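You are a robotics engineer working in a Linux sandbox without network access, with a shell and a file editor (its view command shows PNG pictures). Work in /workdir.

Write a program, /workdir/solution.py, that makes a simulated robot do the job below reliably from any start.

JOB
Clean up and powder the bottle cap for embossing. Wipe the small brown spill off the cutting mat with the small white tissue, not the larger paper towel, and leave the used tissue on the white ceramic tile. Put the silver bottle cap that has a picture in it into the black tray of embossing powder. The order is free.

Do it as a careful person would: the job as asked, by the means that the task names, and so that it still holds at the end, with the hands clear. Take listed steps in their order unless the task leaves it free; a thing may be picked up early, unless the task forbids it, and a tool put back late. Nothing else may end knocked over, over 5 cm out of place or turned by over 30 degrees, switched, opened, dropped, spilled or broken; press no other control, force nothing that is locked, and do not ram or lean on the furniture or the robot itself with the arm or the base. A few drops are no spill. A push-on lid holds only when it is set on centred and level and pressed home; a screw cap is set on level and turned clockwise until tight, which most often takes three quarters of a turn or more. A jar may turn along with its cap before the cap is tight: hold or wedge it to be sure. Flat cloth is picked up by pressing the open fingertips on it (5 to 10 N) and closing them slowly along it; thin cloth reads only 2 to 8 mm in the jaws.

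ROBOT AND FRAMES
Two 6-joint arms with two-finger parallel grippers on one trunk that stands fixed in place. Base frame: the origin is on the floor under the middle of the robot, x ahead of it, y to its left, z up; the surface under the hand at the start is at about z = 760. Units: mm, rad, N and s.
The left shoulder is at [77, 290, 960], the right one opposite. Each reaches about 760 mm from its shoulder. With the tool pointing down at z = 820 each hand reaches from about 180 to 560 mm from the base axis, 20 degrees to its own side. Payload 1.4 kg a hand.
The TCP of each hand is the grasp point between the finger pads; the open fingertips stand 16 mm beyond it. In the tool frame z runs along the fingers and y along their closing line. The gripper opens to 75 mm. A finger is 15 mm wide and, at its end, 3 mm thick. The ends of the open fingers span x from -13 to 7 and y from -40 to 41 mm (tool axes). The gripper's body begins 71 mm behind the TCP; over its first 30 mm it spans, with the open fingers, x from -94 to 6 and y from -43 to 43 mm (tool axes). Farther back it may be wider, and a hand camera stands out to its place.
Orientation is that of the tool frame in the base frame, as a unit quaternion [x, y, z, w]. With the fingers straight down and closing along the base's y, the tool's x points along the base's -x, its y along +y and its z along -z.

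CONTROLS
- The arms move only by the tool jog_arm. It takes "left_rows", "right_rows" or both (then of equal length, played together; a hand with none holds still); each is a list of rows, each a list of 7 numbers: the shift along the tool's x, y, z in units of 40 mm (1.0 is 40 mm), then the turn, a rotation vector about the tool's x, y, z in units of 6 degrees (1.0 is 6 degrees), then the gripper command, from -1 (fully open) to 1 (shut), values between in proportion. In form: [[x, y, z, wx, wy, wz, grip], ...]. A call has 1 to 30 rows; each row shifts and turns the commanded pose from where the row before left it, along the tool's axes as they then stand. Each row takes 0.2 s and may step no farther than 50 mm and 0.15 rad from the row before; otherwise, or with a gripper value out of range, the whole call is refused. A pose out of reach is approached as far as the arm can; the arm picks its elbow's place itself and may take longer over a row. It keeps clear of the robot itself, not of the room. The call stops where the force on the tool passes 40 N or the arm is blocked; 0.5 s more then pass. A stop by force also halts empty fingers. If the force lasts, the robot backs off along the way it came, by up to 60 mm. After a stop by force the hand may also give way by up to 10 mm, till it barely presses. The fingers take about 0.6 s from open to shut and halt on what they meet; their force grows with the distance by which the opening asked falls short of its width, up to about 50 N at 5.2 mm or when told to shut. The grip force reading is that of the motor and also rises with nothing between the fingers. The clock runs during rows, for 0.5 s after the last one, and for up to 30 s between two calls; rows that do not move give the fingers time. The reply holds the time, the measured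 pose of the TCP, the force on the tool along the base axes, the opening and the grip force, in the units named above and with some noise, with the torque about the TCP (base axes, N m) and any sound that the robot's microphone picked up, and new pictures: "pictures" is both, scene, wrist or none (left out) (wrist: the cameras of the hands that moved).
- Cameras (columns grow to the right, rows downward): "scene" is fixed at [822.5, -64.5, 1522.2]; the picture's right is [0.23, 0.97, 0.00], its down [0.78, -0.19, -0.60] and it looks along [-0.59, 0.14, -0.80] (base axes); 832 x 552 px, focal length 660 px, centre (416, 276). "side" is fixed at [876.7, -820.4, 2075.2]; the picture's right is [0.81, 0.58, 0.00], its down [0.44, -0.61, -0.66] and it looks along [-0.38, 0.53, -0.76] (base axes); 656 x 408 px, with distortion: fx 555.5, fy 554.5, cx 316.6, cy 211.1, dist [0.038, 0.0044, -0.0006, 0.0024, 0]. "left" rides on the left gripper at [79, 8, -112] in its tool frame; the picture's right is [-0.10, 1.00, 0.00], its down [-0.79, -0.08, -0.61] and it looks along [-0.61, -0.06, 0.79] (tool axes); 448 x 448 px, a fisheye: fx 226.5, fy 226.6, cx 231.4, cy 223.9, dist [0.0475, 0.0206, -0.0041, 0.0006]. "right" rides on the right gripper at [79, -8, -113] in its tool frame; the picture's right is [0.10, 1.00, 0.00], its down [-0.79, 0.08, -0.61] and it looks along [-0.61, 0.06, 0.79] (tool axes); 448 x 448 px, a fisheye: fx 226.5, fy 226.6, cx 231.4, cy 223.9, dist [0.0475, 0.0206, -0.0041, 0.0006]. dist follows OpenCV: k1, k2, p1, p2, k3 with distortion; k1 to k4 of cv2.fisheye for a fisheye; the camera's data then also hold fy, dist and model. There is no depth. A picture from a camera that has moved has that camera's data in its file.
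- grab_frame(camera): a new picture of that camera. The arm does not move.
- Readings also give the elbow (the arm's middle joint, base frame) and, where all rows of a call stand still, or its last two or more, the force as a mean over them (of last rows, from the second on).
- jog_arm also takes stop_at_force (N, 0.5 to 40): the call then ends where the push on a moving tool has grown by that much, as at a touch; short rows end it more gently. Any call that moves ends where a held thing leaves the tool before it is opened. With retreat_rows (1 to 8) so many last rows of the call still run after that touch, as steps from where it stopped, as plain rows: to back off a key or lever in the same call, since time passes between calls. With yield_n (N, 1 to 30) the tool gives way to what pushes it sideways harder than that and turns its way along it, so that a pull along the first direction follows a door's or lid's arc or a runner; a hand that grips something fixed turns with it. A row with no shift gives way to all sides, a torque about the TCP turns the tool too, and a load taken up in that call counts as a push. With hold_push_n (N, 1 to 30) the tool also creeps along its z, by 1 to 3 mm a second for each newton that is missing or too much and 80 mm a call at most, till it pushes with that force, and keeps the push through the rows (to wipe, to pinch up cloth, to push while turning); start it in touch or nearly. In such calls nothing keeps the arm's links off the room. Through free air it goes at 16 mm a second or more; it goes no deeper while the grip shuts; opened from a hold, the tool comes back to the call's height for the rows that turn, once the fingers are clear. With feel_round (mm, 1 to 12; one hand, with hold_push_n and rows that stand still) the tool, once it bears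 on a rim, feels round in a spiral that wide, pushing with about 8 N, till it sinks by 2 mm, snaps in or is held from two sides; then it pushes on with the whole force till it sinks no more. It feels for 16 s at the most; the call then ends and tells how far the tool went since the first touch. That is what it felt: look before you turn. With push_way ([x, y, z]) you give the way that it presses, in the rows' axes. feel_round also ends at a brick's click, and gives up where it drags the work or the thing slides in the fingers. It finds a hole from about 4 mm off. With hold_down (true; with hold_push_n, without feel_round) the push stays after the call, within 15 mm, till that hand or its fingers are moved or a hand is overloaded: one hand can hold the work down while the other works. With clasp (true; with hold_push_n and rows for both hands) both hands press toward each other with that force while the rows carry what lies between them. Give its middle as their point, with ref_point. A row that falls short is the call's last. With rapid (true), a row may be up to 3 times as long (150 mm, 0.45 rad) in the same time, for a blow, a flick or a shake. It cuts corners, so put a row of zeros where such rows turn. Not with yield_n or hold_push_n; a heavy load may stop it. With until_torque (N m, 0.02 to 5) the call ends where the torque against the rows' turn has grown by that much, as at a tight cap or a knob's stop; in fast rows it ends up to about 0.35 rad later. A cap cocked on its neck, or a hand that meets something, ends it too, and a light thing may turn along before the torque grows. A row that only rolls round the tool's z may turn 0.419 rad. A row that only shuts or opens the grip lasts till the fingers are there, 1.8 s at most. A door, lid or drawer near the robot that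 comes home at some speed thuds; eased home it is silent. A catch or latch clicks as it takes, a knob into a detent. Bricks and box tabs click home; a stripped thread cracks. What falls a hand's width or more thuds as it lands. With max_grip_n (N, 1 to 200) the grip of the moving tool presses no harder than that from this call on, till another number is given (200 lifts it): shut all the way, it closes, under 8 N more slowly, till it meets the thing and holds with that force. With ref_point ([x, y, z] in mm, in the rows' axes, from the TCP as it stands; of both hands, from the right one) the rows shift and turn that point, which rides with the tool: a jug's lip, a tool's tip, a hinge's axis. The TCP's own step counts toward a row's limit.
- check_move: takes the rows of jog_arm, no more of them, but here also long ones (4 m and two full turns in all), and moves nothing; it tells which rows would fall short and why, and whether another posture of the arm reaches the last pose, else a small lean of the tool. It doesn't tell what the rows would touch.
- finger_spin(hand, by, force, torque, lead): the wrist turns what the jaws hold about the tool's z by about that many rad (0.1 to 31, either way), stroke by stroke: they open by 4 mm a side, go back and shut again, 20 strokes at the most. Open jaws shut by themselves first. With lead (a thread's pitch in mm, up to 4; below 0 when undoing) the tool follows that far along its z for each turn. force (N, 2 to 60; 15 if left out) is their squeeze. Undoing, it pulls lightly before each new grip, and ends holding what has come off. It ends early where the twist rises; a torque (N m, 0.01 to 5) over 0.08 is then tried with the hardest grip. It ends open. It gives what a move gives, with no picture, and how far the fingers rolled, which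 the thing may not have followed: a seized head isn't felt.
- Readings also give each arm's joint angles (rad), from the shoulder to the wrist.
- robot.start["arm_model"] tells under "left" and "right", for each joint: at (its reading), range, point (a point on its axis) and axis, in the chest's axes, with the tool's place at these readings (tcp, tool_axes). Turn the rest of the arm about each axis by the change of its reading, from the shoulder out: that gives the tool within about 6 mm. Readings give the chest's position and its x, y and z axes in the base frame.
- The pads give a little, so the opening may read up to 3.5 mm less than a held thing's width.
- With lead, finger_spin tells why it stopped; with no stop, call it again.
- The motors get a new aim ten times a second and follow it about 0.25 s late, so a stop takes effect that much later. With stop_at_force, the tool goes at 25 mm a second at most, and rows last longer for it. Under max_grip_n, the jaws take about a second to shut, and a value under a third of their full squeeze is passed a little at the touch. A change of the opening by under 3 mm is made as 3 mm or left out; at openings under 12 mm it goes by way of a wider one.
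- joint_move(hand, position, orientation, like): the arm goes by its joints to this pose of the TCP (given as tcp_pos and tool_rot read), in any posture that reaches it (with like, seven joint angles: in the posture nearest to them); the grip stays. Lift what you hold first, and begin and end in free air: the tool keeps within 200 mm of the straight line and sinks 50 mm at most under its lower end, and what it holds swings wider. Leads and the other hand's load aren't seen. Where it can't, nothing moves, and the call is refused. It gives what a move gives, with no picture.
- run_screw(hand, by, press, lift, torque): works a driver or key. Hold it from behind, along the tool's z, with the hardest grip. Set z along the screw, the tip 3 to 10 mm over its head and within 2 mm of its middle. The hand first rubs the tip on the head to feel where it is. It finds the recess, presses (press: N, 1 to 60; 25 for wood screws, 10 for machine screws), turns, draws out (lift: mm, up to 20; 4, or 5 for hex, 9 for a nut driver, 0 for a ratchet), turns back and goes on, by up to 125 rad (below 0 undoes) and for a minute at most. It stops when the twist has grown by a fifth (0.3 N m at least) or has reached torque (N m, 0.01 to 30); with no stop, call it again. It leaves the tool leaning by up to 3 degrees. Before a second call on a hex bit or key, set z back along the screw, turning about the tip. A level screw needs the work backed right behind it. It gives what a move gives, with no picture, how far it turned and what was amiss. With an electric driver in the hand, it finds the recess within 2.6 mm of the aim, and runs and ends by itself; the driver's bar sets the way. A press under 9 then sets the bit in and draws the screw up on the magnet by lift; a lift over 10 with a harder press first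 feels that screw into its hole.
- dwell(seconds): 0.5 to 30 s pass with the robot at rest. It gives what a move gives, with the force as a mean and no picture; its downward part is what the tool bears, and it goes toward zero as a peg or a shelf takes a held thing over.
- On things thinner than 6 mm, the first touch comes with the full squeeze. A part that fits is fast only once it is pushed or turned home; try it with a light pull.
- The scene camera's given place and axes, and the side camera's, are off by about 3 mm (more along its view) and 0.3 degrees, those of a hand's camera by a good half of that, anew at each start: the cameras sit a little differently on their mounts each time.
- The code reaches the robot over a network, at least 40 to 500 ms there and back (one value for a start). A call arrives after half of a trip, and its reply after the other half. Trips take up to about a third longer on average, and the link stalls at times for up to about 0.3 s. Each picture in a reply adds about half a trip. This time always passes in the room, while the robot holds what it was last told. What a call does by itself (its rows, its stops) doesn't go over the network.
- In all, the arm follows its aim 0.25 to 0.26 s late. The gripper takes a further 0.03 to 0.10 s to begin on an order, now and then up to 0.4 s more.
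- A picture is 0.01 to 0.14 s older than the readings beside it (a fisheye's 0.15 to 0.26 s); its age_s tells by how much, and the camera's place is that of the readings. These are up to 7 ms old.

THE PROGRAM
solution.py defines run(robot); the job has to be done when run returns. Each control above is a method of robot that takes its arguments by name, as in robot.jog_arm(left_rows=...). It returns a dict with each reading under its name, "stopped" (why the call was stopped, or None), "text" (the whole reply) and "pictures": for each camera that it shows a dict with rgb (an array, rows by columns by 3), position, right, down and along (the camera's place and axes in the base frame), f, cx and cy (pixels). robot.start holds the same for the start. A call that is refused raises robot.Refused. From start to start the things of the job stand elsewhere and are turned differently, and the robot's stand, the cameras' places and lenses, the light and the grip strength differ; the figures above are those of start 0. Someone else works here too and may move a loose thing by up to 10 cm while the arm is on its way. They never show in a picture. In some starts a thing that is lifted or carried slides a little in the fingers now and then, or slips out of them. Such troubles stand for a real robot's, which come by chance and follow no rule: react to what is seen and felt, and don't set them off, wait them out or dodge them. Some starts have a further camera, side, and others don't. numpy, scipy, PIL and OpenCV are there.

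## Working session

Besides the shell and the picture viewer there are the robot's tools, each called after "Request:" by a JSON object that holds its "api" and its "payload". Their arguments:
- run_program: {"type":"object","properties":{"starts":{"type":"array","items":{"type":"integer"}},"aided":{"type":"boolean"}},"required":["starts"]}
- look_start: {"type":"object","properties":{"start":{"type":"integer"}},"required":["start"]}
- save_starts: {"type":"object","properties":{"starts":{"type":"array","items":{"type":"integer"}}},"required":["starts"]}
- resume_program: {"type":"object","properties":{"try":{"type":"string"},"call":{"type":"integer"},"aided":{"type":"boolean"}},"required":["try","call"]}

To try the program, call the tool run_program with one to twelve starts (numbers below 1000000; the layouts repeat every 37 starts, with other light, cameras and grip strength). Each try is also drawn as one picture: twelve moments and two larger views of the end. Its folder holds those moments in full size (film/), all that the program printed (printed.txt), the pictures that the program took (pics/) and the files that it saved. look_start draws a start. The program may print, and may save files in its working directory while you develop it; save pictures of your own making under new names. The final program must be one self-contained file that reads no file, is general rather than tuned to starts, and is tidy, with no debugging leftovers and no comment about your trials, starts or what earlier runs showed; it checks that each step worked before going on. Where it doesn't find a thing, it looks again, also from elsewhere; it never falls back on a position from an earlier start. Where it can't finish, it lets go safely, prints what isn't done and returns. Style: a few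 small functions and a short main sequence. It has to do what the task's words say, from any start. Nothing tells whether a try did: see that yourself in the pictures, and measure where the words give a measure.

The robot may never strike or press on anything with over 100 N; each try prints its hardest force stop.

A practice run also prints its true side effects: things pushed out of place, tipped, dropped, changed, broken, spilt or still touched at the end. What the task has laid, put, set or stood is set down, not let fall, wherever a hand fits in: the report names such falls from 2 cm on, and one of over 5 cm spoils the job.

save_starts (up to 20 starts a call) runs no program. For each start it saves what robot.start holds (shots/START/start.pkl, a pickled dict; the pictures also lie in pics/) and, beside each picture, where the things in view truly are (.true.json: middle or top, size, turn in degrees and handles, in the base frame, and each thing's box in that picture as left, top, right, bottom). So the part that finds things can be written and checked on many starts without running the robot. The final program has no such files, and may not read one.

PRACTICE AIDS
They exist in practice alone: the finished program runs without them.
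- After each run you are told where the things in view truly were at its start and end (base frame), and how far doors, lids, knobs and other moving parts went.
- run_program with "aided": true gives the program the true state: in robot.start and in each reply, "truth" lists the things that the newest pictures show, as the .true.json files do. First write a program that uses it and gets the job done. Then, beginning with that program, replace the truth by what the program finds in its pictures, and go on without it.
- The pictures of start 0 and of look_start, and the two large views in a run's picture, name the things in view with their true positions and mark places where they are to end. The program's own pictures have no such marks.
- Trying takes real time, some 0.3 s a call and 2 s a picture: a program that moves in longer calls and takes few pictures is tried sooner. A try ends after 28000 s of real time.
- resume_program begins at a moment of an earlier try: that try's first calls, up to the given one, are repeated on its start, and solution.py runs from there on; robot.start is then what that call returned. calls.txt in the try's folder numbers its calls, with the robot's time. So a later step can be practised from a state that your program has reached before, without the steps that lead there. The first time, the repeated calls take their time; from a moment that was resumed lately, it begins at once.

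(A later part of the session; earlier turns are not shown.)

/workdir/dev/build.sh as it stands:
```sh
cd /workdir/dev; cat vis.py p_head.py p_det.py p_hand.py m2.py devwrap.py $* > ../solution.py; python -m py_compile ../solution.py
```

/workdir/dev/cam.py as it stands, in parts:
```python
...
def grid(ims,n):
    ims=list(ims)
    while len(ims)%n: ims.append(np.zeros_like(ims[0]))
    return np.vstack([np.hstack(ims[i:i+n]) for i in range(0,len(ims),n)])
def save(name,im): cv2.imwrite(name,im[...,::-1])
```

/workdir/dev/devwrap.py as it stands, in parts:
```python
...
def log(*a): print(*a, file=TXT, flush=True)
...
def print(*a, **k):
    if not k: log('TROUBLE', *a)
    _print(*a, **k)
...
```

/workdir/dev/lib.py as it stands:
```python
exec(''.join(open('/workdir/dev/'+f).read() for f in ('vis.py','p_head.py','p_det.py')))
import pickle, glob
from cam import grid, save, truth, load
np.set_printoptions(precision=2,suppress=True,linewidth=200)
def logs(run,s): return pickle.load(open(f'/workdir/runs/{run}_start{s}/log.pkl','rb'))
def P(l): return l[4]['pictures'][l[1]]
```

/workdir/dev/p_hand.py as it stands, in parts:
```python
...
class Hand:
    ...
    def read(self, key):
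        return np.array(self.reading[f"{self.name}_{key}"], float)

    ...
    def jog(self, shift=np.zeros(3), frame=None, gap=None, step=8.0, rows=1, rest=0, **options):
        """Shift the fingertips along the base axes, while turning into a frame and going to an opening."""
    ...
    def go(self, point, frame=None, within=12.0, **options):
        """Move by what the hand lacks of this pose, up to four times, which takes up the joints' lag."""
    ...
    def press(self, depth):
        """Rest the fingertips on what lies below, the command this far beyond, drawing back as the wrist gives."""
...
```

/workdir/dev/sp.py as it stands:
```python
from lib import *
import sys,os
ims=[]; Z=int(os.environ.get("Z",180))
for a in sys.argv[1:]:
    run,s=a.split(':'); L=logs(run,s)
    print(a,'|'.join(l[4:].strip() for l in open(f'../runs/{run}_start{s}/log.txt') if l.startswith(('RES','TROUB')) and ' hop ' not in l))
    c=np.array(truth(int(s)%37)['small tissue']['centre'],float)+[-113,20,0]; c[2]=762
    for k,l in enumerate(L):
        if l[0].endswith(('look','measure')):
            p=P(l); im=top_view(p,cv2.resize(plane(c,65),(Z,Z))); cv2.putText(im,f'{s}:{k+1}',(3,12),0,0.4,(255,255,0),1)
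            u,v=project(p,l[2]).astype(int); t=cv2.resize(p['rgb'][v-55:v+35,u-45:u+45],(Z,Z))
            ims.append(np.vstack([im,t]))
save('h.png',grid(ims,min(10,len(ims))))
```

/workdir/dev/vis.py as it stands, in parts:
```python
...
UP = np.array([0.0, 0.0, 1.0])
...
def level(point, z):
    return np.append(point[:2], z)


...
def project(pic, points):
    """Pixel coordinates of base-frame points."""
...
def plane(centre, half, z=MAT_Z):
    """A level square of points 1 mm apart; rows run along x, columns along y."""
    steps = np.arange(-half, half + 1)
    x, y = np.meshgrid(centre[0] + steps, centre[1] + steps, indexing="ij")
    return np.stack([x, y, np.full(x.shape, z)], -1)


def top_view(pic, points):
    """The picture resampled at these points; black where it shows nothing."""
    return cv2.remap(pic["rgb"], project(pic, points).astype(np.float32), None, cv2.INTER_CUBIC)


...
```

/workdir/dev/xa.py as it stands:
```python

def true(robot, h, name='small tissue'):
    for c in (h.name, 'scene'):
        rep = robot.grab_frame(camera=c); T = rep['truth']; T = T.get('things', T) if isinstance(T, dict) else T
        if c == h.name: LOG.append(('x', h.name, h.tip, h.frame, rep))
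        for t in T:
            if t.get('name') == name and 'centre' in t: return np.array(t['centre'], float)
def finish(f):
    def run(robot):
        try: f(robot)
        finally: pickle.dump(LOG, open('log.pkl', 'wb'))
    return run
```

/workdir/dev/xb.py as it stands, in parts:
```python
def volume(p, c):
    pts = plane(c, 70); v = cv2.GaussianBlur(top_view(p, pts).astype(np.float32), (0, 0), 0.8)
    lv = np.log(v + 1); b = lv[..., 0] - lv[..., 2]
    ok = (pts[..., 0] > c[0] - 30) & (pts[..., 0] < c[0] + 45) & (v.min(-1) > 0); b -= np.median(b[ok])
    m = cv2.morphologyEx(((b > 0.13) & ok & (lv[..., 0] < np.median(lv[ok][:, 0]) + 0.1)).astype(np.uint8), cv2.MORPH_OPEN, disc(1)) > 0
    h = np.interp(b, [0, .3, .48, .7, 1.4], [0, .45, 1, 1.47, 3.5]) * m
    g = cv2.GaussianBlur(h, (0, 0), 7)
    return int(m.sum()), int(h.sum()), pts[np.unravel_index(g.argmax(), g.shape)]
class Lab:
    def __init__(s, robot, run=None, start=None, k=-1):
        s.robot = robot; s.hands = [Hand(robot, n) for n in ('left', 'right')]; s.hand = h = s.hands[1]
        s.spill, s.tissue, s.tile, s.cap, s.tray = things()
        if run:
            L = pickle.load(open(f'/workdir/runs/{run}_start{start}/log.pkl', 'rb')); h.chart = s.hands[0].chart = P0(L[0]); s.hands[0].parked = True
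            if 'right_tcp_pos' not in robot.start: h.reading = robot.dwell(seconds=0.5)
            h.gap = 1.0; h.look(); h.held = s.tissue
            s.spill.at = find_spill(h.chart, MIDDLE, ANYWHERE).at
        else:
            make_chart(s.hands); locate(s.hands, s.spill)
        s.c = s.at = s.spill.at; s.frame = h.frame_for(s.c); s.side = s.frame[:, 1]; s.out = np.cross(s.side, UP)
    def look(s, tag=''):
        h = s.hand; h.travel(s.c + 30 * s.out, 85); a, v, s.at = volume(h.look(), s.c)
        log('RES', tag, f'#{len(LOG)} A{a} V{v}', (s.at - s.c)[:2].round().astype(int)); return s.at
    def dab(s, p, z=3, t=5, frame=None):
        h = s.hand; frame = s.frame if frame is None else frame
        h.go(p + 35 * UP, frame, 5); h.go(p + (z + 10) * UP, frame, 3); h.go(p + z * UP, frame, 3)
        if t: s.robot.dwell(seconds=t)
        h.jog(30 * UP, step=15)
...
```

View /workdir/dev/h.png

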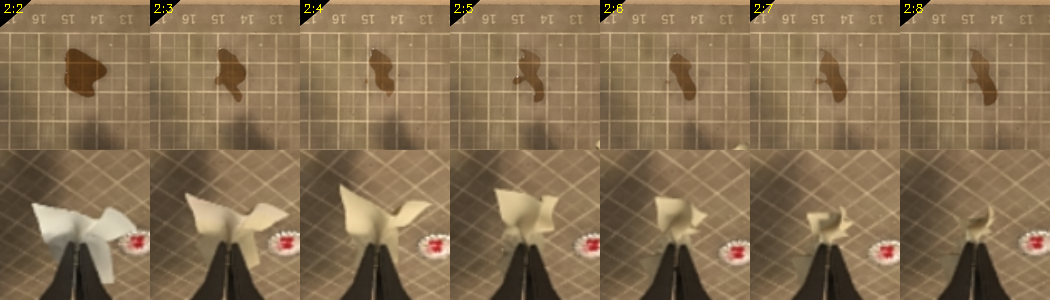

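```bash
cd /workdir/dev; grep -E "press|pick " ../runs/046_start2/log.txt | cut -c1-100 | head; sed -n 26,36p ../runs/046_start2/calls.txt | cut -c1-30 | tr '\n' '|'; cat > x14b.py <<'E'
@finish
def run(robot):
    b = Lab(robot, '046', 2); h = b.hand; h.held = None; h.gap = 24; F = h.frame; Y = np.array([0, 1., 0])
    for _ in range(3):
        d = (b.c - h.tip) * [1, 1, 0]; h.jog(d * min(1, 50 / np.linalg.norm(d)) - 6 * UP, step=5); h.look(False)
    h.jog(30 * UP); b.look('laid'); robot.dwell(seconds=30); b.look('soaked'); c = level(true(robot, h), 762); log('RES tissue', c - b.c)
    for z in (30, 14, 6): h.go(c + z * UP, b.frame, 4)
    h.press(14)
    for _ in range(2): h.jog(-36 * Y - 6 * UP, step=3)
    h.jog(30 * UP); b.look('aside'); c = level(true(robot, h), 762); log('RES tissue', c - b.c)
    for z in (30, 14, 6): h.go(c + z * UP, b.frame, 4)
    h.press(18); h.jog(gap=1, rows=8, rest=3); h.jog(35 * UP); b.look('pinched')
E
sh build.sh xa.py xb.py x14b.py
```

```text
    r approach/press      t=76 at [557.8 -40.3 762.1] [27.4 25.4  0.2] off - F [4.9 2.4 6.3] gap 24.
    r approach/press      t=78 at [557.2 -39.1 761.4] [27.4 26.1  0.1] off - F [-4.5 -2.1  8.3] gap 
#10 r pick                look at [557.2 -39.1 761.4] [27.4 26.1  0.1] match 0.91 0.00 err [-6.4 -0.
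    r pick                t=82 at [560.4 -38.8 761.6] [27.5 26.9 -0.1] off - F [-0.7 -0.8  6.9] gap 
    r pick                t=84 at [549.7 -45.4 763.6] [27.4 23.8  0. ] off - F [-12.   -6.1   0.5] g
26 69.7 s grab_frame|27 71.7 s jog_arm|28 73.0 s jog_arm|29 74.2 s jog_arm|30 76.3 s jog_arm|31 77.9 s jog_arm|32 78.4 s grab_frame|33 82.3 s jog_arm|34 84.0 s jog_arm|35 86.6 s jog_arm|36 88.9 s jog_arm|
```

Request:
{"api": "resume_program", "payload": {"try": "046_start2", "call": 31}}

```text
start 2: the program crashed; ended at 138 s after 16 calls; force stops 0; side effects: none; picture: runs/053_start2/film.png
truly, at the start (base frame, mm): small tissue middle [565.0, -39.0, 763.0], its own corners [[529.0, -29.0, 762.0], [546.0, -71.0, 762.0], [601.0, -49.0, 762.0], [585.0, -7.0, 762.0]], 100% lying open; ceramic tile top [300.0, -100.0, 767.0], turned -93.0 degrees; picture bottle cap middle [526.0, 105.0, 764.0], turned -98.0 degrees; powder tray middle [482.0, 269.0, 783.0], turned -158.0 degrees; ceramic tile middle [300.0, -100.0, 763.0], turned -90.0 degrees; circle punch middle [583.0, -193.0, 787.0], turned 78.0 degrees; punch lever middle [588.0, -222.0, 797.0], turned to -0.0 degrees (shut 0.0, open 14.0); teaspoon middle [502.0, 470.0, 768.0], turned 0.0 degrees
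truly, at the end (base frame, mm): small tissue middle [434.0, -26.0, 762.0], its own corners [[405.0, -26.0, 765.0], [438.0, -52.0, 762.0], [465.0, -32.0, 762.0], [438.0, 4.0, 762.0]], 72% lying open; ceramic tile top [300.0, -100.0, 767.0], turned -93.0 degrees; picture bottle cap middle [526.0, 105.0, 764.0], turned -98.0 degrees; powder tray middle [482.0, 269.0, 783.0], turned -158.0 degrees; ink pad lid middle [662.0, 2.0, 775.0], turned 59.0 degrees; embossing ink pad middle [662.0, 2.0, 768.0], turned 59.0 degrees; ceramic tile middle [300.0, -100.0, 763.0], turned -90.0 degrees; circle punch middle [583.0, -193.0, 787.0], turned 78.0 degrees; cutting mat middle [701.0, 0.0, 761.0], turned -90.0 degrees; punch lever middle [588.0, -222.0, 797.0], turned to -0.0 degrees (shut 0.0, open 14.0); lighter safety switch middle [728.0, -73.0, 772.0], slid to 0.0 (shut 0.0, open 5.0); blank bottle cap middle [637.0, -222.0, 776.0], turned -90.0 degrees; utility lighter middle [802.0, -78.0, 772.0], turned -90.0 degrees; wooden block middle [670.0, -236.0, 768.0], turned -12.0 degrees; paper towel middle [779.0, -30.0, 762.0], its own corners [[796.0, 50.0, 762.0], [704.0, -64.0, 762.0], [762.0, -110.0, 762.0], [853.0, 4.0, 762.0]], 100% lying open; lighter trigger middle [773.0, -84.0, 773.0], slid to -0.0 (shut 0.0, open 8.0)
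truly, parts that move: punch lever turns from 0 (shut) to 14 (open) degrees: -0 at the start, -0 to -0 on the way, -0 at the end; tweezers leaf turns from 0 (shut) to 5 (open) degrees: -0 at the start, -0 to -0 on the way, -0 at the end; heat tool switch slides from 0 (shut) to 12 (open) mm: 0 at the start, 0 to 0 on the way, 0 at the end; lighter safety switch slides from 0 (shut) to 5 (open) mm: 0 at the start, 0 to 0 on the way, 0 at the end; lighter trigger slides from 0 (shut) to 8 (open) mm: -0 at the start, -0 to -0 on the way, -0 at the end
Traceback (most recent call last):
  File "solution.py", line 721, in run
    try: f(robot)
         ~^^^^^^^
  File "solution.py", line 776, in run
    h.jog(30 * UP); b.look('laid'); robot.dwell(seconds=30); b.look('soaked'); c = level(true(robot, h), 762); log('RES tissue', c - b.c)
                                                                                         ~~~~^^^^^^^^^^
  File "solution.py", line 715, in true
    rep = robot.grab_frame(camera=c); T = rep['truth']; T = T.get('things', T) if isinstance(T, dict) else T
                                          ~~~^^^^^^^^^
KeyError: 'truth'
```

```bash
cd /workdir/dev; python sp.py 053:2; python - <<'E'
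from lib import *
L=logs('053',2); ims=[]
for k,l in enumerate(L):
    if l[0].endswith('look'): ims.append(top_view(P(l),cv2.resize(plane(np.array([460,-45,762.]),75),(300,300))))
save('h.png',grid(ims,4))
E
```

```text
053:2 laid #5 A76 V68 [-4 -1]|soaked #6 A68 V62 [-4 -2]
```

View /workdir/dev/h.png

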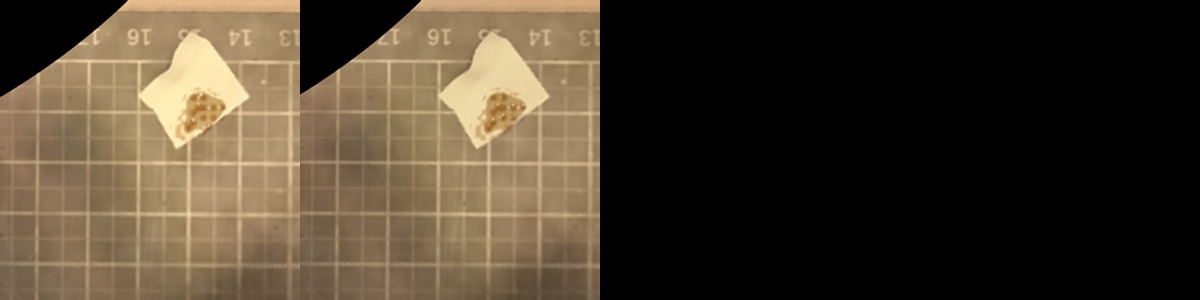

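```bash
cd /workdir/dev; tail -3 ../runs/053_start2/calls.txt | cut -c1-30; cat > x14b.py <<'E'
@finish
def run(robot):
    b = Lab(robot, '046', 2); h = b.hand; h.held = None; h.gap = 24; F = h.frame; Y = np.array([0, 1., 0]); c = np.array([438., -26, 762])
    for z in (30, 14, 6): h.go(c + z * UP, b.frame, 4)
    h.press(14); robot.dwell(seconds=10); h.look(False)
    for _ in range(2): h.jog(-32 * Y + [10, 0, -6], step=3)
    c = level(h.tip, 762); h.jog(30 * UP); b.look('aside')
    for z in (30, 14, 6): h.go(c + z * UP, b.frame, 4)
    h.press(18); h.jog(gap=1, rows=8, rest=3); h.jog(35 * UP); b.look('pinched')
    b.dab(b.at, 3, 10); b.look('dab')
E
sh build.sh xa.py xb.py x14b.py
```

```text
45 136.0 s jog_arm
46 136.4 s grab_frame
47 137.3 s grab_frame
```

Request:
{"api": "resume_program", "payload": {"try": "053_start2", "call": 45}}

```text
start 2: the program ran to its end; ended at 235 s after 43 calls; force stops 0; side effects: wipe is still touched; picture: runs/054_start2/film.png
truly, at the start (base frame, mm): small tissue middle [565.0, -39.0, 763.0], its own corners [[529.0, -29.0, 762.0], [546.0, -71.0, 762.0], [601.0, -49.0, 762.0], [585.0, -7.0, 762.0]], 100% lying open; ceramic tile top [300.0, -100.0, 767.0], turned -93.0 degrees; picture bottle cap middle [526.0, 105.0, 764.0], turned -98.0 degrees; powder tray middle [482.0, 269.0, 783.0], turned -158.0 degrees; ceramic tile middle [300.0, -100.0, 763.0], turned -90.0 degrees; circle punch middle [583.0, -193.0, 787.0], turned 78.0 degrees; punch lever middle [588.0, -222.0, 797.0], turned to -0.0 degrees (shut 0.0, open 14.0); teaspoon middle [502.0, 470.0, 768.0], turned 0.0 degrees
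truly, at the end (base frame, mm): small tissue middle [478.0, 3.0, 849.0], its own corners [[462.0, 15.0, 848.0], [476.0, -12.0, 838.0], [488.0, 1.0, 834.0], [476.0, 12.0, 863.0]], 24% lying open; ceramic tile top [300.0, -100.0, 767.0], turned -93.0 degrees; picture bottle cap middle [526.0, 105.0, 764.0], turned -98.0 degrees; powder tray middle [482.0, 269.0, 783.0], turned -158.0 degrees; ink pad lid middle [662.0, 2.0, 775.0], turned 59.0 degrees; embossing ink pad middle [662.0, 2.0, 768.0], turned 59.0 degrees; ceramic tile middle [300.0, -100.0, 763.0], turned -90.0 degrees; circle punch middle [583.0, -193.0, 787.0], turned 78.0 degrees; cutting mat middle [701.0, 0.0, 761.0], turned -90.0 degrees; punch lever middle [588.0, -222.0, 797.0], turned to -0.0 degrees (shut 0.0, open 14.0); lighter safety switch middle [728.0, -73.0, 772.0], slid to 0.0 (shut 0.0, open 5.0); blank bottle cap middle [637.0, -222.0, 776.0], turned -90.0 degrees; utility lighter middle [802.0, -78.0, 772.0], turned -90.0 degrees; paper towel middle [779.0, -30.0, 762.0], its own corners [[796.0, 50.0, 762.0], [704.0, -64.0, 762.0], [762.0, -110.0, 762.0], [853.0, 4.0, 762.0]], 100% lying open; wooden block middle [670.0, -236.0, 768.0], turned -12.0 degrees; lighter trigger middle [773.0, -84.0, 773.0], slid to -0.0 (shut 0.0, open 8.0)
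truly, parts that move: punch lever turns from 0 (shut) to 14 (open) degrees: -0 at the start, -0 to -0 on the way, -0 at the end; lighter safety switch slides from 0 (shut) to 5 (open) mm: 0 at the start, 0 to 0 on the way, 0 at the end; lighter trigger slides from 0 (shut) to 8 (open) mm: -0 at the start, -0 to -0 on the way, -0 at the end
```

```bash
cd /workdir/dev; python sp.py 054:2; python - <<'E'
from lib import *
L=logs('054',2); ims=[]
for k,l in enumerate(L):
    if k: ims.append(top_view(P(l),cv2.resize(plane(np.array([460,-55,762.]),75),(300,300))))
save('h.png',grid(ims,4))
E
```

```text
054:2 aside #3 A405 V291 [-2 -1]|pinched #4 A360 V325 [-5  2]|dab #5 A460 V316 [-6  1]
```

View /workdir/dev/h.png

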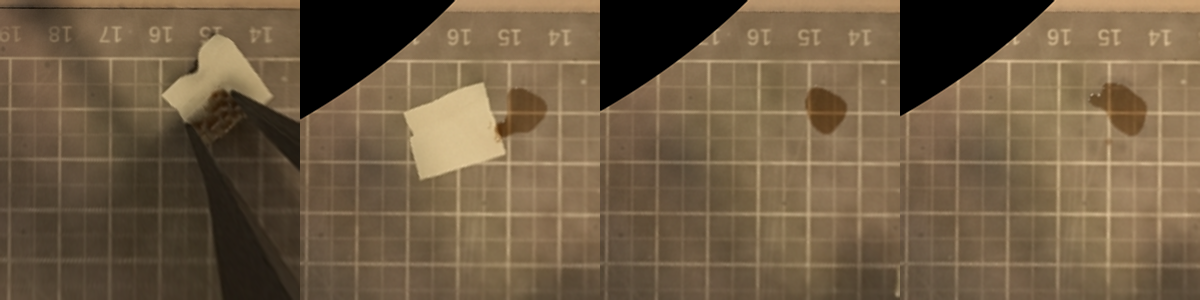

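```bash
cd /workdir/dev; cat > t55.py <<'E'
from lib import *
src=open('xb.py').read(); exec(src[:src.index('class Lab')])
for run,s in (('046',2),('048',2),('049',2),('050',2),('051',2),('052',2),('054',2),('046',3),('047',3)):
    row=[]
    for k,l in enumerate(logs(run,s)):
        if l[0].endswith(('look','measure')) and (run!='046' or k>=(15 if s==2 else 12)):
            p=P(l); u,v=project(p,l[2]).astype(int); t=p['rgb'][v-40:v+5,u-25:u+25].reshape(-1,3).astype(float)
            t=t[(t[:,1]>0.86*t[:,0])&(t.max(1)<250)]; t=t[t[:,1]>np.percentile(t[:,1],75)]
            row.append('%d:%.2f,%.2f'%(volume(p,np.array([452,-19,762.]))[1],*np.median(np.log(t[:,:1]/t[:,1:]),0)))
    print(run,s,*row)
E
python t55.py
```

```text
046 2 1735:0.03,0.14 968:0.04,0.20 628:0.10,0.29 499:0.09,0.36 299:0.10,0.37 344:0.10,0.36 358:0.11,0.37 333:0.11,0.38 330:0.11,0.38
048 2 1689:0.03,0.14 1490:0.02,0.13 866:0.04,0.19 341:0.10,0.36 288:0.12,0.39
049 2 292:0.12,0.39 195:0.11,0.38 173:0.11,0.38
050 2 174:0.11,0.38 212:0.12,0.40 250:0.12,0.40 247:0.12,0.39 267:0.12,0.39 260:0.12,0.39 264:0.12,0.39 271:0.12,0.40 304:0.12,0.40 297:0.13,0.40 295:0.12,0.41
051 2 267:0.11,0.38 290:0.11,0.39
052 2 1547:0.04,0.16 604:0.11,0.36 365:0.11,0.38 279:0.11,0.39 331:0.11,0.38 333:0.12,0.39 346:0.13,0.40
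054 2 292:0.14,0.37 325:0.12,0.40 315:0.11,0.39
046 3 1783:0.01,0.14 935:0.02,0.15 546:0.07,0.26 155:0.10,0.38
047 3 158:0.10,0.38 185:0.10,0.38 179:0.10,0.38 154:0.10,0.38 146:0.10,0.39 162:0.10,0.39
```

```bash
cd /workdir/dev; ls; cat build.sh; wc -l vis.py p_det.py p_hand.py m2.py devwrap.py
```

```text
build.sh
callat.py
cam.py
det.py
devwrap.py
e1.py
e10.py
e11.py
e2.py
e3.py
e4.py
e5.py
e6.py
e7.py
e8.py
e9.py
ev.sh
full.py
grips.py
h.png
h2.png
kin.py
lib.py
m.py
m0.png
m1.py
m12.png
m16.png
m2.py
m4.png
m8.png
old
p_det.py
p_det_old.py
p_hand.py
p_hand_old.py
p_head.py
reg0.py
show.py
sp.py
t1.py
t2.py
t3.py
t4.py
t43.py
t44.py
t45.py
t46.py
t47.py
t48.py
t49.py
t5.py
t50.py
t51.py
t52.py
t53.py
t54.py
t55.py
t6.py
t7.py
tab.py
tdet.py
tdet0.py
tflip.py
tlock.py
top_a.png
top_b.png
tops.py
treg.py
tst.py
ttile.py
twad.py
twad2.py
vis.py
vol.py
wad.py
x10.py
x11.py
x12.py
x13.py
x14.py
x14b.py
x2.py
x3.py
x4.py
x5.py
x6.py
x6b.py
x7.py
x7b.py
x8.py
x9.py
xa.py
xb.py
xlib.py
z.py
z0.png
zt.py
zt2.py
cd /workdir/dev; cat vis.py p_head.py p_det.py p_hand.py m2.py devwrap.py $* > ../solution.py; python -m py_compile ../solution.py
  108 vis.py
  167 p_det.py
  140 p_hand.py
  237 m2.py
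   59 devwrap.py
  711 total
```

```bash
cd /workdir/dev; cat vis.py p_det.py
```

```text
"""Wipe up the spill with the small tissue, leave the tissue on the tile and put the picture cap in the powder.

A picture of the fixed camera serves as a chart of the cutting mat. Laying the pictures of the hands' cameras over
it tells where the hands truly are. Lengths are in mm.
"""
import itertools
from types import SimpleNamespace

import cv2
import numpy as np
from scipy.spatial.transform import Rotation

MAT_Z, TILE_Z, POWDER_Z = 762.0, 767.0, 773.0
CARRY = 80.0                                # height over the mat at which a hand clears everything
UP = np.array([0.0, 0.0, 1.0])
TIP = np.array([5.0, 0.0, 16.0])            # the fingertips' lowest corner, in the tool frame
MIDDLE = np.array([490.0, 0.0, MAT_Z])      # the middle of what both hands reach
LOOKOUTS = [(500, -90), (490, 130), (380, -150), (400, 260), (560, 0)]
CLOSE, ANYWHERE = 130, 330                  # how far around a place a search goes
TRIES = 10


def apart(a, b):
    return np.hypot(*(a - b)[:2])


def level(point, z):
    return np.append(point[:2], z)


# ---------------------------------------------------------------- cameras

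def project(pic, points):
    """Pixel coordinates of base-frame points."""
    d = np.asarray(points, float) - pic["position"]
    x, y, z = d @ pic["right"], d @ pic["down"], d @ pic["along"]
    k = pic.get("dist", np.zeros(5))
    if pic.get("model") == "fisheye":
        r = np.hypot(x, y) + 1e-9
        t = np.arctan2(r, z)
        s = t * np.polyval([*k[::-1], 1], t * t) / r
        u, v = x * s, y * s
    else:
        x, y = x / np.maximum(z, 1), y / np.maximum(z, 1)
        r2 = x * x + y * y
        s = 1 + r2 * (k[0] + r2 * (k[1] + r2 * k[4]))
        u = x * s + 2 * k[2] * x * y + k[3] * (r2 + 2 * x * x)
        v = y * s + 2 * k[3] * x * y + k[2] * (r2 + 2 * y * y)
    return np.stack([pic["cx"] + pic["f"] * u, pic["cy"] + pic.get("fy", pic["f"]) * v], -1)


def plane(centre, half, z=MAT_Z):
    """A level square of points 1 mm apart; rows run along x, columns along y."""
    steps = np.arange(-half, half + 1)
    x, y = np.meshgrid(centre[0] + steps, centre[1] + steps, indexing="ij")
    return np.stack([x, y, np.full(x.shape, z)], -1)


def top_view(pic, points):
    """The picture resampled at these points; black where it shows nothing."""
    return cv2.remap(pic["rgb"], project(pic, points).astype(np.float32), None, cv2.INTER_CUBIC)


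def displaced(pic, turn, pivot, shift):
    """The same picture with its camera turned about a pivot and shifted."""
    axes = {key: turn @ pic[key] for key in ("right", "down", "along")}
    return {**pic, **axes, "position": pivot + turn @ (pic["position"] - pivot) + shift}


def markings(view, blur):
    """The fine print and the coarse patches of a top view, free of shading; zero on dark things."""
    grey = np.log(view.astype(np.float32).mean(-1) + 8)
    fine = np.clip(grey - cv2.medianBlur((grey * 44).astype(np.uint8), 9) / np.float32(44), -0.12, 0.12)
    lit = cv2.erode((grey > np.percentile(grey, 75) - 0.8).astype(np.uint8), np.ones((11, 11)))
    return [(cv2.GaussianBlur(g, (0, 0), blur) - cv2.GaussianBlur(g, (0, 0), 6)) * lit for g in (fine, grey)]


def search_alignment(pic, chart, centre, turns, slack):
    """Coarse camera pose: the turn, height and shift at which the mat best fits the chart."""
    wanted, points = markings(top_view(chart, plane(centre, 85 + slack)), 2), plane(centre, 85)
    best, best_score = pic, -np.inf
    for *angles, lift in itertools.product(turns, turns, turns, np.array([-0.36, 0, 0.36]) * slack):
        guess = displaced(pic, Rotation.from_rotvec(angles, degrees=True).as_matrix(), centre, lift * UP)
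        seen = markings(top_view(guess, points), 2)
        scores = sum(cv2.matchTemplate(a, b, cv2.TM_CCOEFF_NORMED) for a, b in zip(wanted, seen))
        if scores.max() > best_score:
            row, column = np.unravel_index(scores.argmax(), scores.shape)
            best, best_score = displaced(guess, np.eye(3), centre, [row - slack, column - slack, 0]), scores.max()
    return best


def refine_alignment(pic, chart, centre):
    """Fine camera pose by Gauss-Newton steps on the mat's print; also the correlation and the share of the view used."""
    points = plane(centre, 90)
    for blur in (2.5, 1.2):
        wanted = markings(top_view(chart, points), blur)[0]
        for _ in range(6):
            seen = markings(top_view(pic, points), blur)[0]
            used = cv2.erode((wanted * seen != 0).astype(np.uint8), np.ones((3, 3))) > 0
            if used.mean() < 0.15:
                return pic, 0.0, 0.0
            gx, gy = (g[used] for g in np.gradient((wanted + seen) / 2))
            ray = points[used] - pic["position"]
            slope = np.stack([gx, gy, -(gx * ray[:, 0] + gy * ray[:, 1]) / ray[:, 2]], -1)
            jacobian = np.hstack([slope, np.cross(points[used] - centre, slope)])
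            step = np.linalg.lstsq(jacobian, (seen - wanted)[used], rcond=None)[0]
            pic = displaced(pic, Rotation.from_rotvec(step[3:]).as_matrix(), centre, step[:3])
    return pic, np.corrcoef(wanted[used], seen[used])[0, 1], used.mean()


# ---------------------------------------------------------------- finding things

def disc(radius):
    return cv2.getStructuringElement(cv2.MORPH_ELLIPSE, (2 * radius + 1, 2 * radius + 1))


def describe(outline, view, points):
    """Place, size and colour (relative to its surroundings) of one patch of a top view."""
    x, y, w, h = cv2.boundingRect(outline)
    x0, y0 = max(x - 10, 0), max(y - 10, 0)
    crop = view[y0:y + h + 10, x0:x + w + 10] + 1.0
    mask = cv2.drawContours(np.zeros(crop.shape[:2], np.uint8), [outline - [x0, y0]], 0, 1, -1)
    inner, outer = crop[mask > 0], crop[cv2.dilate(mask, disc(8)) > cv2.dilate(mask, disc(3))]
    (column, row), sides, _ = cv2.minAreaRect(outline)
    return SimpleNamespace(
        at=points[0, 0] + [row, column, 0], length=max(sides), width=min(sides),
        fill=cv2.contourArea(outline) / np.prod(sides),
        tone=np.median(inner, 0) / np.median(outer, 0), seen=np.mean(outer.max(-1) > 1))


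def patches(pic, points, areas, dark=False):
    """The pale (or dark) patches of a top view, cut out at a ladder of thresholds on brightness and on colour."""
    view = top_view(pic, points)
    red, _, blue = cv2.split(cv2.GaussianBlur(view + np.float32(1), (0, 0), 0.8))
    for channel, levels in ((blue, np.geomspace(12, 245, 36)), (blue / red, np.geomspace(0.3, 1.3, 28))):
        for level in levels:
            mask = cv2.morphologyEx(((channel > level) != dark).astype(np.uint8), cv2.MORPH_OPEN, disc(2))
            for outline in cv2.findContours(mask, cv2.RETR_LIST, cv2.CHAIN_APPROX_NONE)[0]:
                inside = 0 < outline.min() and outline.max() < len(view) - 1
                if inside and areas[0] < -cv2.contourArea(outline, oriented=True) < areas[1]:
                    patch = describe(outline, view, points)
                    if patch.seen > 0.97:
                        yield patch


def steadiest(found):
    """The patch that comes out at the most thresholds, or None."""
    found = list(found)
    groups = [[p for p in found if np.linalg.norm(p.at - q.at) < 6] for q in found]
    group = max(groups, key=len, default=[])
    return group[len(group) // 2] if len(group) > 1 else None


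def find_tissue(pic, near, reach):
    return steadiest(p for p in patches(pic, plane(near, reach + 45, MAT_Z + 1), (1500, 3600))
                     if 50 < p.length < 70 and 36 < p.width < 54 and p.fill > 0.78 and p.tone[2] > 1.5)


def find_tile(pic, near, reach):
    return steadiest(p for p in patches(pic, plane(near, reach + 80, TILE_Z), (7000, 13000))
                     if 88 < p.width and p.length < 115 and p.fill > 0.9 and 1.15 < p.tone[2] / p.tone[0] and 0.7 < p.tone[0] < 2.2)


def find_tray(pic, near, reach):
    """The pale powder inside the black walls; its middle lies at half the walls' height."""
    return steadiest(p for p in patches(pic, plane(near, reach + 100, MAT_Z + 24), (6000, 18000))
                     if 105 < p.length < 170 and 65 < p.width < 125 and p.fill > 0.82 and p.tone[0] > 2.2)


def find_spill(pic, near, reach):
    return steadiest(p for p in patches(pic, plane(near, reach + 30), (150, 1500), dark=True)
                     if p.length < 50 and p.fill > 0.6 and p.tone[2] < 0.5 and p.tone[0] > 1.3 * p.tone[1]
                     and p.tone[1] > 1.25 * p.tone[2] and p.tone[0] < 0.85)


def ring_mean(image, inner, outer, sector=None):
    """Mean over a ring (or one eighth of it) around every pixel."""
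    x, y = np.mgrid[-outer:outer + 1, -outer:outer + 1]
    kernel = (inner <= np.hypot(x, y)) & (np.hypot(x, y) <= outer)
    if sector is not None:
        kernel &= np.round(np.arctan2(y, x) * 4 / np.pi) % 8 == sector
    return cv2.filter2D(image, -1, kernel.astype(np.float32) / kernel.sum())


def find_cap(pic, near, reach, face_down=False):
    """A pale disc with darker ground all round it and, unless it lies face down, a red picture in its middle."""
    points = plane(near, reach + 25, MAT_Z + 2)
    red, green, blue = cv2.split(np.log(top_view(pic, points).astype(np.float32) + 8))
    ground = np.array([ring_mean(blue, 19, 24, s) for s in range(8)])
    if face_down:
        score = ring_mean(blue, 0, 12) - ground.max(0)
        even = np.ptp(ground[:4] + ground[4:], axis=0) < 0.4
        fits = (score > 0.22) & even & (ground.mean(0) > np.median(blue) - 0.3)
    else:
        picture = ring_mean(red - green, 0, 8) - ring_mean(red - green, 12, 22)
        pale = np.sort([ring_mean(blue, 8, 13, s) for s in range(8)] - ground, 0)[1]
        score, fits = picture + pale, (picture > 0.15) & (pale > 0.1)
    if fits.sum() < 10:
        return None
    best = points[np.unravel_index(np.where(fits, score, -1).argmax(), fits.shape)]
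    rim = ring_mean(blue - green, 11, 16) - ring_mean(blue - green, 18, 22)
    rim[np.linalg.norm(points - best, axis=-1) > 7] = -1
    return SimpleNamespace(at=points[np.unravel_index(rim.argmax(), rim.shape)])


def find_handled_cap(pic, near, reach):
    """The cap once it has been handled: close to where it left the fingers, it may have turned over."""
    found = find_cap(pic, near, reach)
    return found if found or reach > CLOSE else find_cap(pic, near, min(reach, 90), face_down=True)


def find_handled_tissue(pic, near, reach):
    """The tissue once it has been handled: still flat, or else a crumpled pale patch close to the place."""
    flat, cap = find_tissue(pic, near, reach), find_cap(pic, near, 80)
    if flat or reach > CLOSE:
        return flat
    return steadiest(p for p in patches(pic, plane(near, 105, MAT_Z + 3), (250, 3600))
                     if 14 < p.width and p.length < 75 and p.tone.min() > 1.15 and apart(p.at, near) < min(reach, 70)
                     and not (cap and apart(p.at, cap.at) < 20))


def find_room(pic, near, reach):
    """A bare spot close to a place."""
    points = plane(near, reach + 60)
    view = cv2.GaussianBlur(np.log(top_view(pic, points) + 8.0), (0, 0), 3)
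    bare = np.abs(view - np.median(view, (0, 1))).max(-1) < 0.3
    room = cv2.distanceTransform(np.pad(bare[1:-1, 1:-1], 1).astype(np.uint8), cv2.DIST_L2, 5)
    worth = np.minimum(room, 60) - 0.3 * np.linalg.norm(points - near, axis=-1)
    return points[np.unravel_index(worth.argmax(), worth.shape)]


def stain(pic, centre):
    """The amount and the depth of brown on the mat around a place, and where its middle is."""
    points = plane(centre, 45)
    red, _, blue = cv2.split(cv2.GaussianBlur(np.log(top_view(pic, points) + 4.0), (0, 0), 1.5))
    brown = red - blue - np.median(red - blue)
    brown *= (brown > 0.09) & (red < np.median(red) + 0.05) & (np.linalg.norm(points - centre, axis=-1) < 42)
    middle = (np.tensordot(brown, points, 2) + centre) / (brown.sum() + 1)
    return np.array([brown.sum(), np.percentile(brown, 99.5)]), middle


def tissue_offset(pic, at):
    """How far from the middle of the tile something cream shows on it."""
    points = plane(at, 44, TILE_Z)
    red, _, blue = cv2.split(cv2.GaussianBlur(np.log(top_view(pic, points) + 4.0), (0, 0), 1.2))
    cream = cv2.morphologyEx(red - blue, cv2.MORPH_TOPHAT, disc(20), borderType=cv2.BORDER_REPLICATE) > 0.13
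    cream &= np.linalg.norm((points - at)[..., :2], axis=-1) < 42
    return apart(points[cream].mean(0), at) if cream.sum() > 80 else np.inf


def bears_cap(pic, at):
    """Whether the cap's crimped rim shows in the smooth powder."""
    grey = top_view(pic, plane(at, 70, POWDER_Z)).astype(np.float32).mean(-1)
    grey /= np.percentile(grey, 80)
    rough = np.abs(cv2.GaussianBlur(grey, (0, 0), 0.8) - cv2.GaussianBlur(grey, (0, 0), 2))
    rim, ground = np.min([[ring_mean(rough, 12, 18, s), ring_mean(grey, 20, 24, s)] for s in range(8)], 0)
    return np.max((rim * (ground > 0.5))[20:-20, 20:-20]) > 0.012


def tall_things(pic, at):
    """A map of the tall black things around a place: what is dark at both their heights."""
    greys = [cv2.blur(top_view(pic, plane(at, 170, MAT_Z + height)).mean(-1), (3, 3)) for height in (20, 42)]
    return np.maximum(*greys) < 0.45 * np.median(greys[0][greys[0] > 1])


def footprint(frame):
    """On the same map, the room that the fingers, the hand's camera and its line of sight need up to that height."""
    side, slope = frame[:2, 1], -frame[:2, 2] / frame[2, 2]
    out = slope / np.linalg.norm(slope)
    back, front = -42 * slope - 6 * out, 30 * out
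    corners = [back + 44 * side, back - 44 * side, front - 34 * side, front + 34 * side]
    needed = cv2.fillConvexPoly(np.zeros((341, 341), np.uint8), np.int32(170 + np.fliplr(corners)), 1)
    x, y, height = frame @ [73, 0, -128]
    cv2.line(needed, (170, 170), np.int32(170 + np.array([y, x]) * 42 / (height + 34)).tolist(), 1, 44)
    return cv2.circle(needed, (int(170 + y), int(170 + x)), 28, 1, -1) if height < 78 else needed
```

```bash
cd /workdir/dev; cat p_hand.py
```

```text
# ---------------------------------------------------------------- moving a hand

class Trouble(Exception):
    """A step has not worked."""


class Hand:
    """One arm, steered by the point between its fingertips, in the frame of the chart."""

    def __init__(self, robot, name):
        self.robot, self.name, self.reading = robot, name, robot.start
        self.base = np.array(robot.start["arm_model"][name]["point"][0]) + robot.start["chest position"]
        self.chart, self.aligned, self.parked = None, False, False
        self.turn_error, self.shift_error = np.eye(3), np.zeros(3)
        self.gap, self.held = 75.0, None
        self.gripped_at, self.grip_offset = self.base, np.zeros(3)

    def read(self, key):
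        return np.array(self.reading[f"{self.name}_{key}"], float)

    @property
    def frame(self):
        return self.turn_error @ Rotation.from_quat(self.read("tool_rot")).as_matrix()

    @property
    def tip(self):
        return self.read("tcp_pos") + self.shift_error + self.frame @ TIP

    def reach(self, point):
        return apart(point, self.base)

    def lean_for(self, point, twist=0.0):
        """How far the fingers have to lean outward to reach the point, in degrees."""
        needed = 0.225 * (self.reach(point) - 455) + 0.05 * max(point[2] - MAT_Z - 60, 0)
        return max(needed / np.cos(np.radians(twist)), 20)

    def frame_for(self, point, twist=0.0):
        """Fingers down with a level closing line, heading away from the arm's base but for the twist."""
        x, y, _ = point - self.base
        angles = np.degrees(np.arctan2(y, x)) + twist, 180 - min(self.lean_for(point, twist), 45)
        return Rotation.from_euler("ZY", angles, degrees=True).as_matrix()

    def jog(self, shift=np.zeros(3), frame=None, gap=None, step=8.0, rows=1, rest=0, **options):
        """Shift the fingertips along the base axes, while turning into a frame and going to an opening."""
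        frame = self.frame if frame is None else frame
        gap = self.gap if gap is None else gap
        shift = shift + (self.frame - frame) @ TIP
        turn = Rotation.from_matrix(self.frame.T @ frame).as_rotvec()
        count = int(np.ceil(max(np.linalg.norm(shift) / step, np.linalg.norm(turn) / 0.09, rows, 1)))
        plan = []
        for i, opening in enumerate(np.linspace(self.gap, gap, count + 1)[1:]):
            axes = Rotation.from_quat(self.read("tool_rot")) * Rotation.from_rotvec(turn * i / count)
            plan.append([*axes.inv().apply(shift) / count / 40, *np.degrees(turn) / count / 6, 1 - opening / 37.5])
        plan = np.array(plan + [[0] * 6 + plan[-1][6:]] * rest).tolist()
        self.gap, self.parked = gap, False
        for first in range(0, len(plan), 30):
            self.reading = self.robot.jog_arm(**{f"{self.name}_rows": plan[first:first + 30]}, **options)
            if self.held and (self.read("finger_gap") < self.held.thinnest or self.read("gripper_force") < 1.5):
                lost, self.held = self.held, None
                lost.at = level(self.tip, MAT_Z)
                raise Trouble(f"the {lost.name} is not in the fingers")
            if self.reading["stopped"]:
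                raise Trouble(f"the {self.name} arm stopped: {self.reading['stopped']}")

    def go(self, point, frame=None, within=12.0, **options):
        """Move by what the hand lacks of this pose, up to four times, which takes up the joints' lag."""
        frame = self.frame if frame is None else frame
        for gain in (1, 0.7, 0.7, 0.7):
            self.jog(gain * (point - self.tip), frame, **options)
            if np.linalg.norm(point - self.tip) < within:
                return
        if np.linalg.norm(point - self.tip) > within + 12:
            raise Trouble(f"the {self.name} hand does not get where it is sent")

    def rise(self):
        """Straight up, clear of everything on the desk."""
        if self.tip[2] < MAT_Z + CARRY - 15:
            self.go(level(self.tip, MAT_Z + CARRY), within=15, step=10)

    def swing(self, ahead, aside):
        """To a high point, so far ahead of the arm's base and so far out to its side."""
        point = level(self.base + [ahead, aside * np.sign(self.base[1]), 0], MAT_Z + 200)
        self.go(point, self.frame_for(point), 40, step=25)

    def travel(self, point, height, twist=0.0, **options):
        """Up, and across to this height over a place."""
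        if self.parked:
            self.swing(240, 130)
        self.rise()
        point = level(point, MAT_Z + height)
        self.go(point, self.frame_for(point, twist), step=15 if self.held else 25, **options)

    def park(self):
        """Round to the arm's own side, clear of the other arm and of the cameras' view."""
        if not self.parked:
            self.rise()
            self.swing(240, 130)
            self.swing(0, 280)
            self.parked = True

    def press(self, depth):
        """Rest the fingertips on what lies below, the command this far beyond, drawing back as the wrist gives."""
        along = self.frame[:, 2]
        way = -UP + 0.9 * level(along, 0) / along[2]
        command = self.tip[2]
        for _ in range(8):
            pressed = self.tip[2] - command
            if pressed > depth - 1.5 and (self.tip[2] < MAT_Z + 6 or pressed > depth + 4):
                break
            down = max(depth + 1 - pressed, 5)
            command -= down
            self.jog(down * way, step=5, rest=1)
        if abs(self.tip[2] - MAT_Z) > 16:
            raise Trouble(f"the {self.name} hand did not come down on the desk")

    def fit(self, pic, raw, centre):
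        """Match, turn and shift of the hand's true pose against the one that is read, starting from a guess."""
        fitted, match, share = refine_alignment(pic, self.chart, centre)
        axes = [[p[key] for key in ("right", "down", "along")] for p in (fitted, raw)]
        turn, tcp = Rotation.align_vectors(*axes)[0], self.read("tcp_pos")
        shift = fitted["position"] + turn.apply(tcp - raw["position"]) - tcp
        likely = match + share > 1.17 and np.linalg.norm(shift) < 24 and turn.magnitude() < 0.15
        return match * likely, turn.as_matrix(), shift

    def look(self, align=True):
        """A picture of the hand's camera; laying it over the chart tells where the hand truly is."""
        raw = self.robot.grab_frame(camera=self.name)["pictures"][self.name]
        pic = displaced(raw, self.turn_error, self.read("tcp_pos"), self.shift_error)
        centre = level((pic["position"] + self.tip) / 2, MAT_Z)
        if align:
            fits = [self.fit(pic, raw, centre)]
            if not self.aligned or fits[0][0] < 0.65:
                spread = ((-2, 0, 2), 9) if self.aligned else ((-6, -3, 0, 3, 6), 25)
                fits = fits * self.aligned + [self.fit(search_alignment(pic, self.chart, centre, *spread), raw, centre)]
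            match, turn, shift = max(fits, key=lambda fit: fit[0])
            if match > 0.55:
                self.turn_error, self.shift_error, self.aligned = turn, shift, True
        return displaced(raw, self.turn_error, self.read("tcp_pos"), self.shift_error)
```

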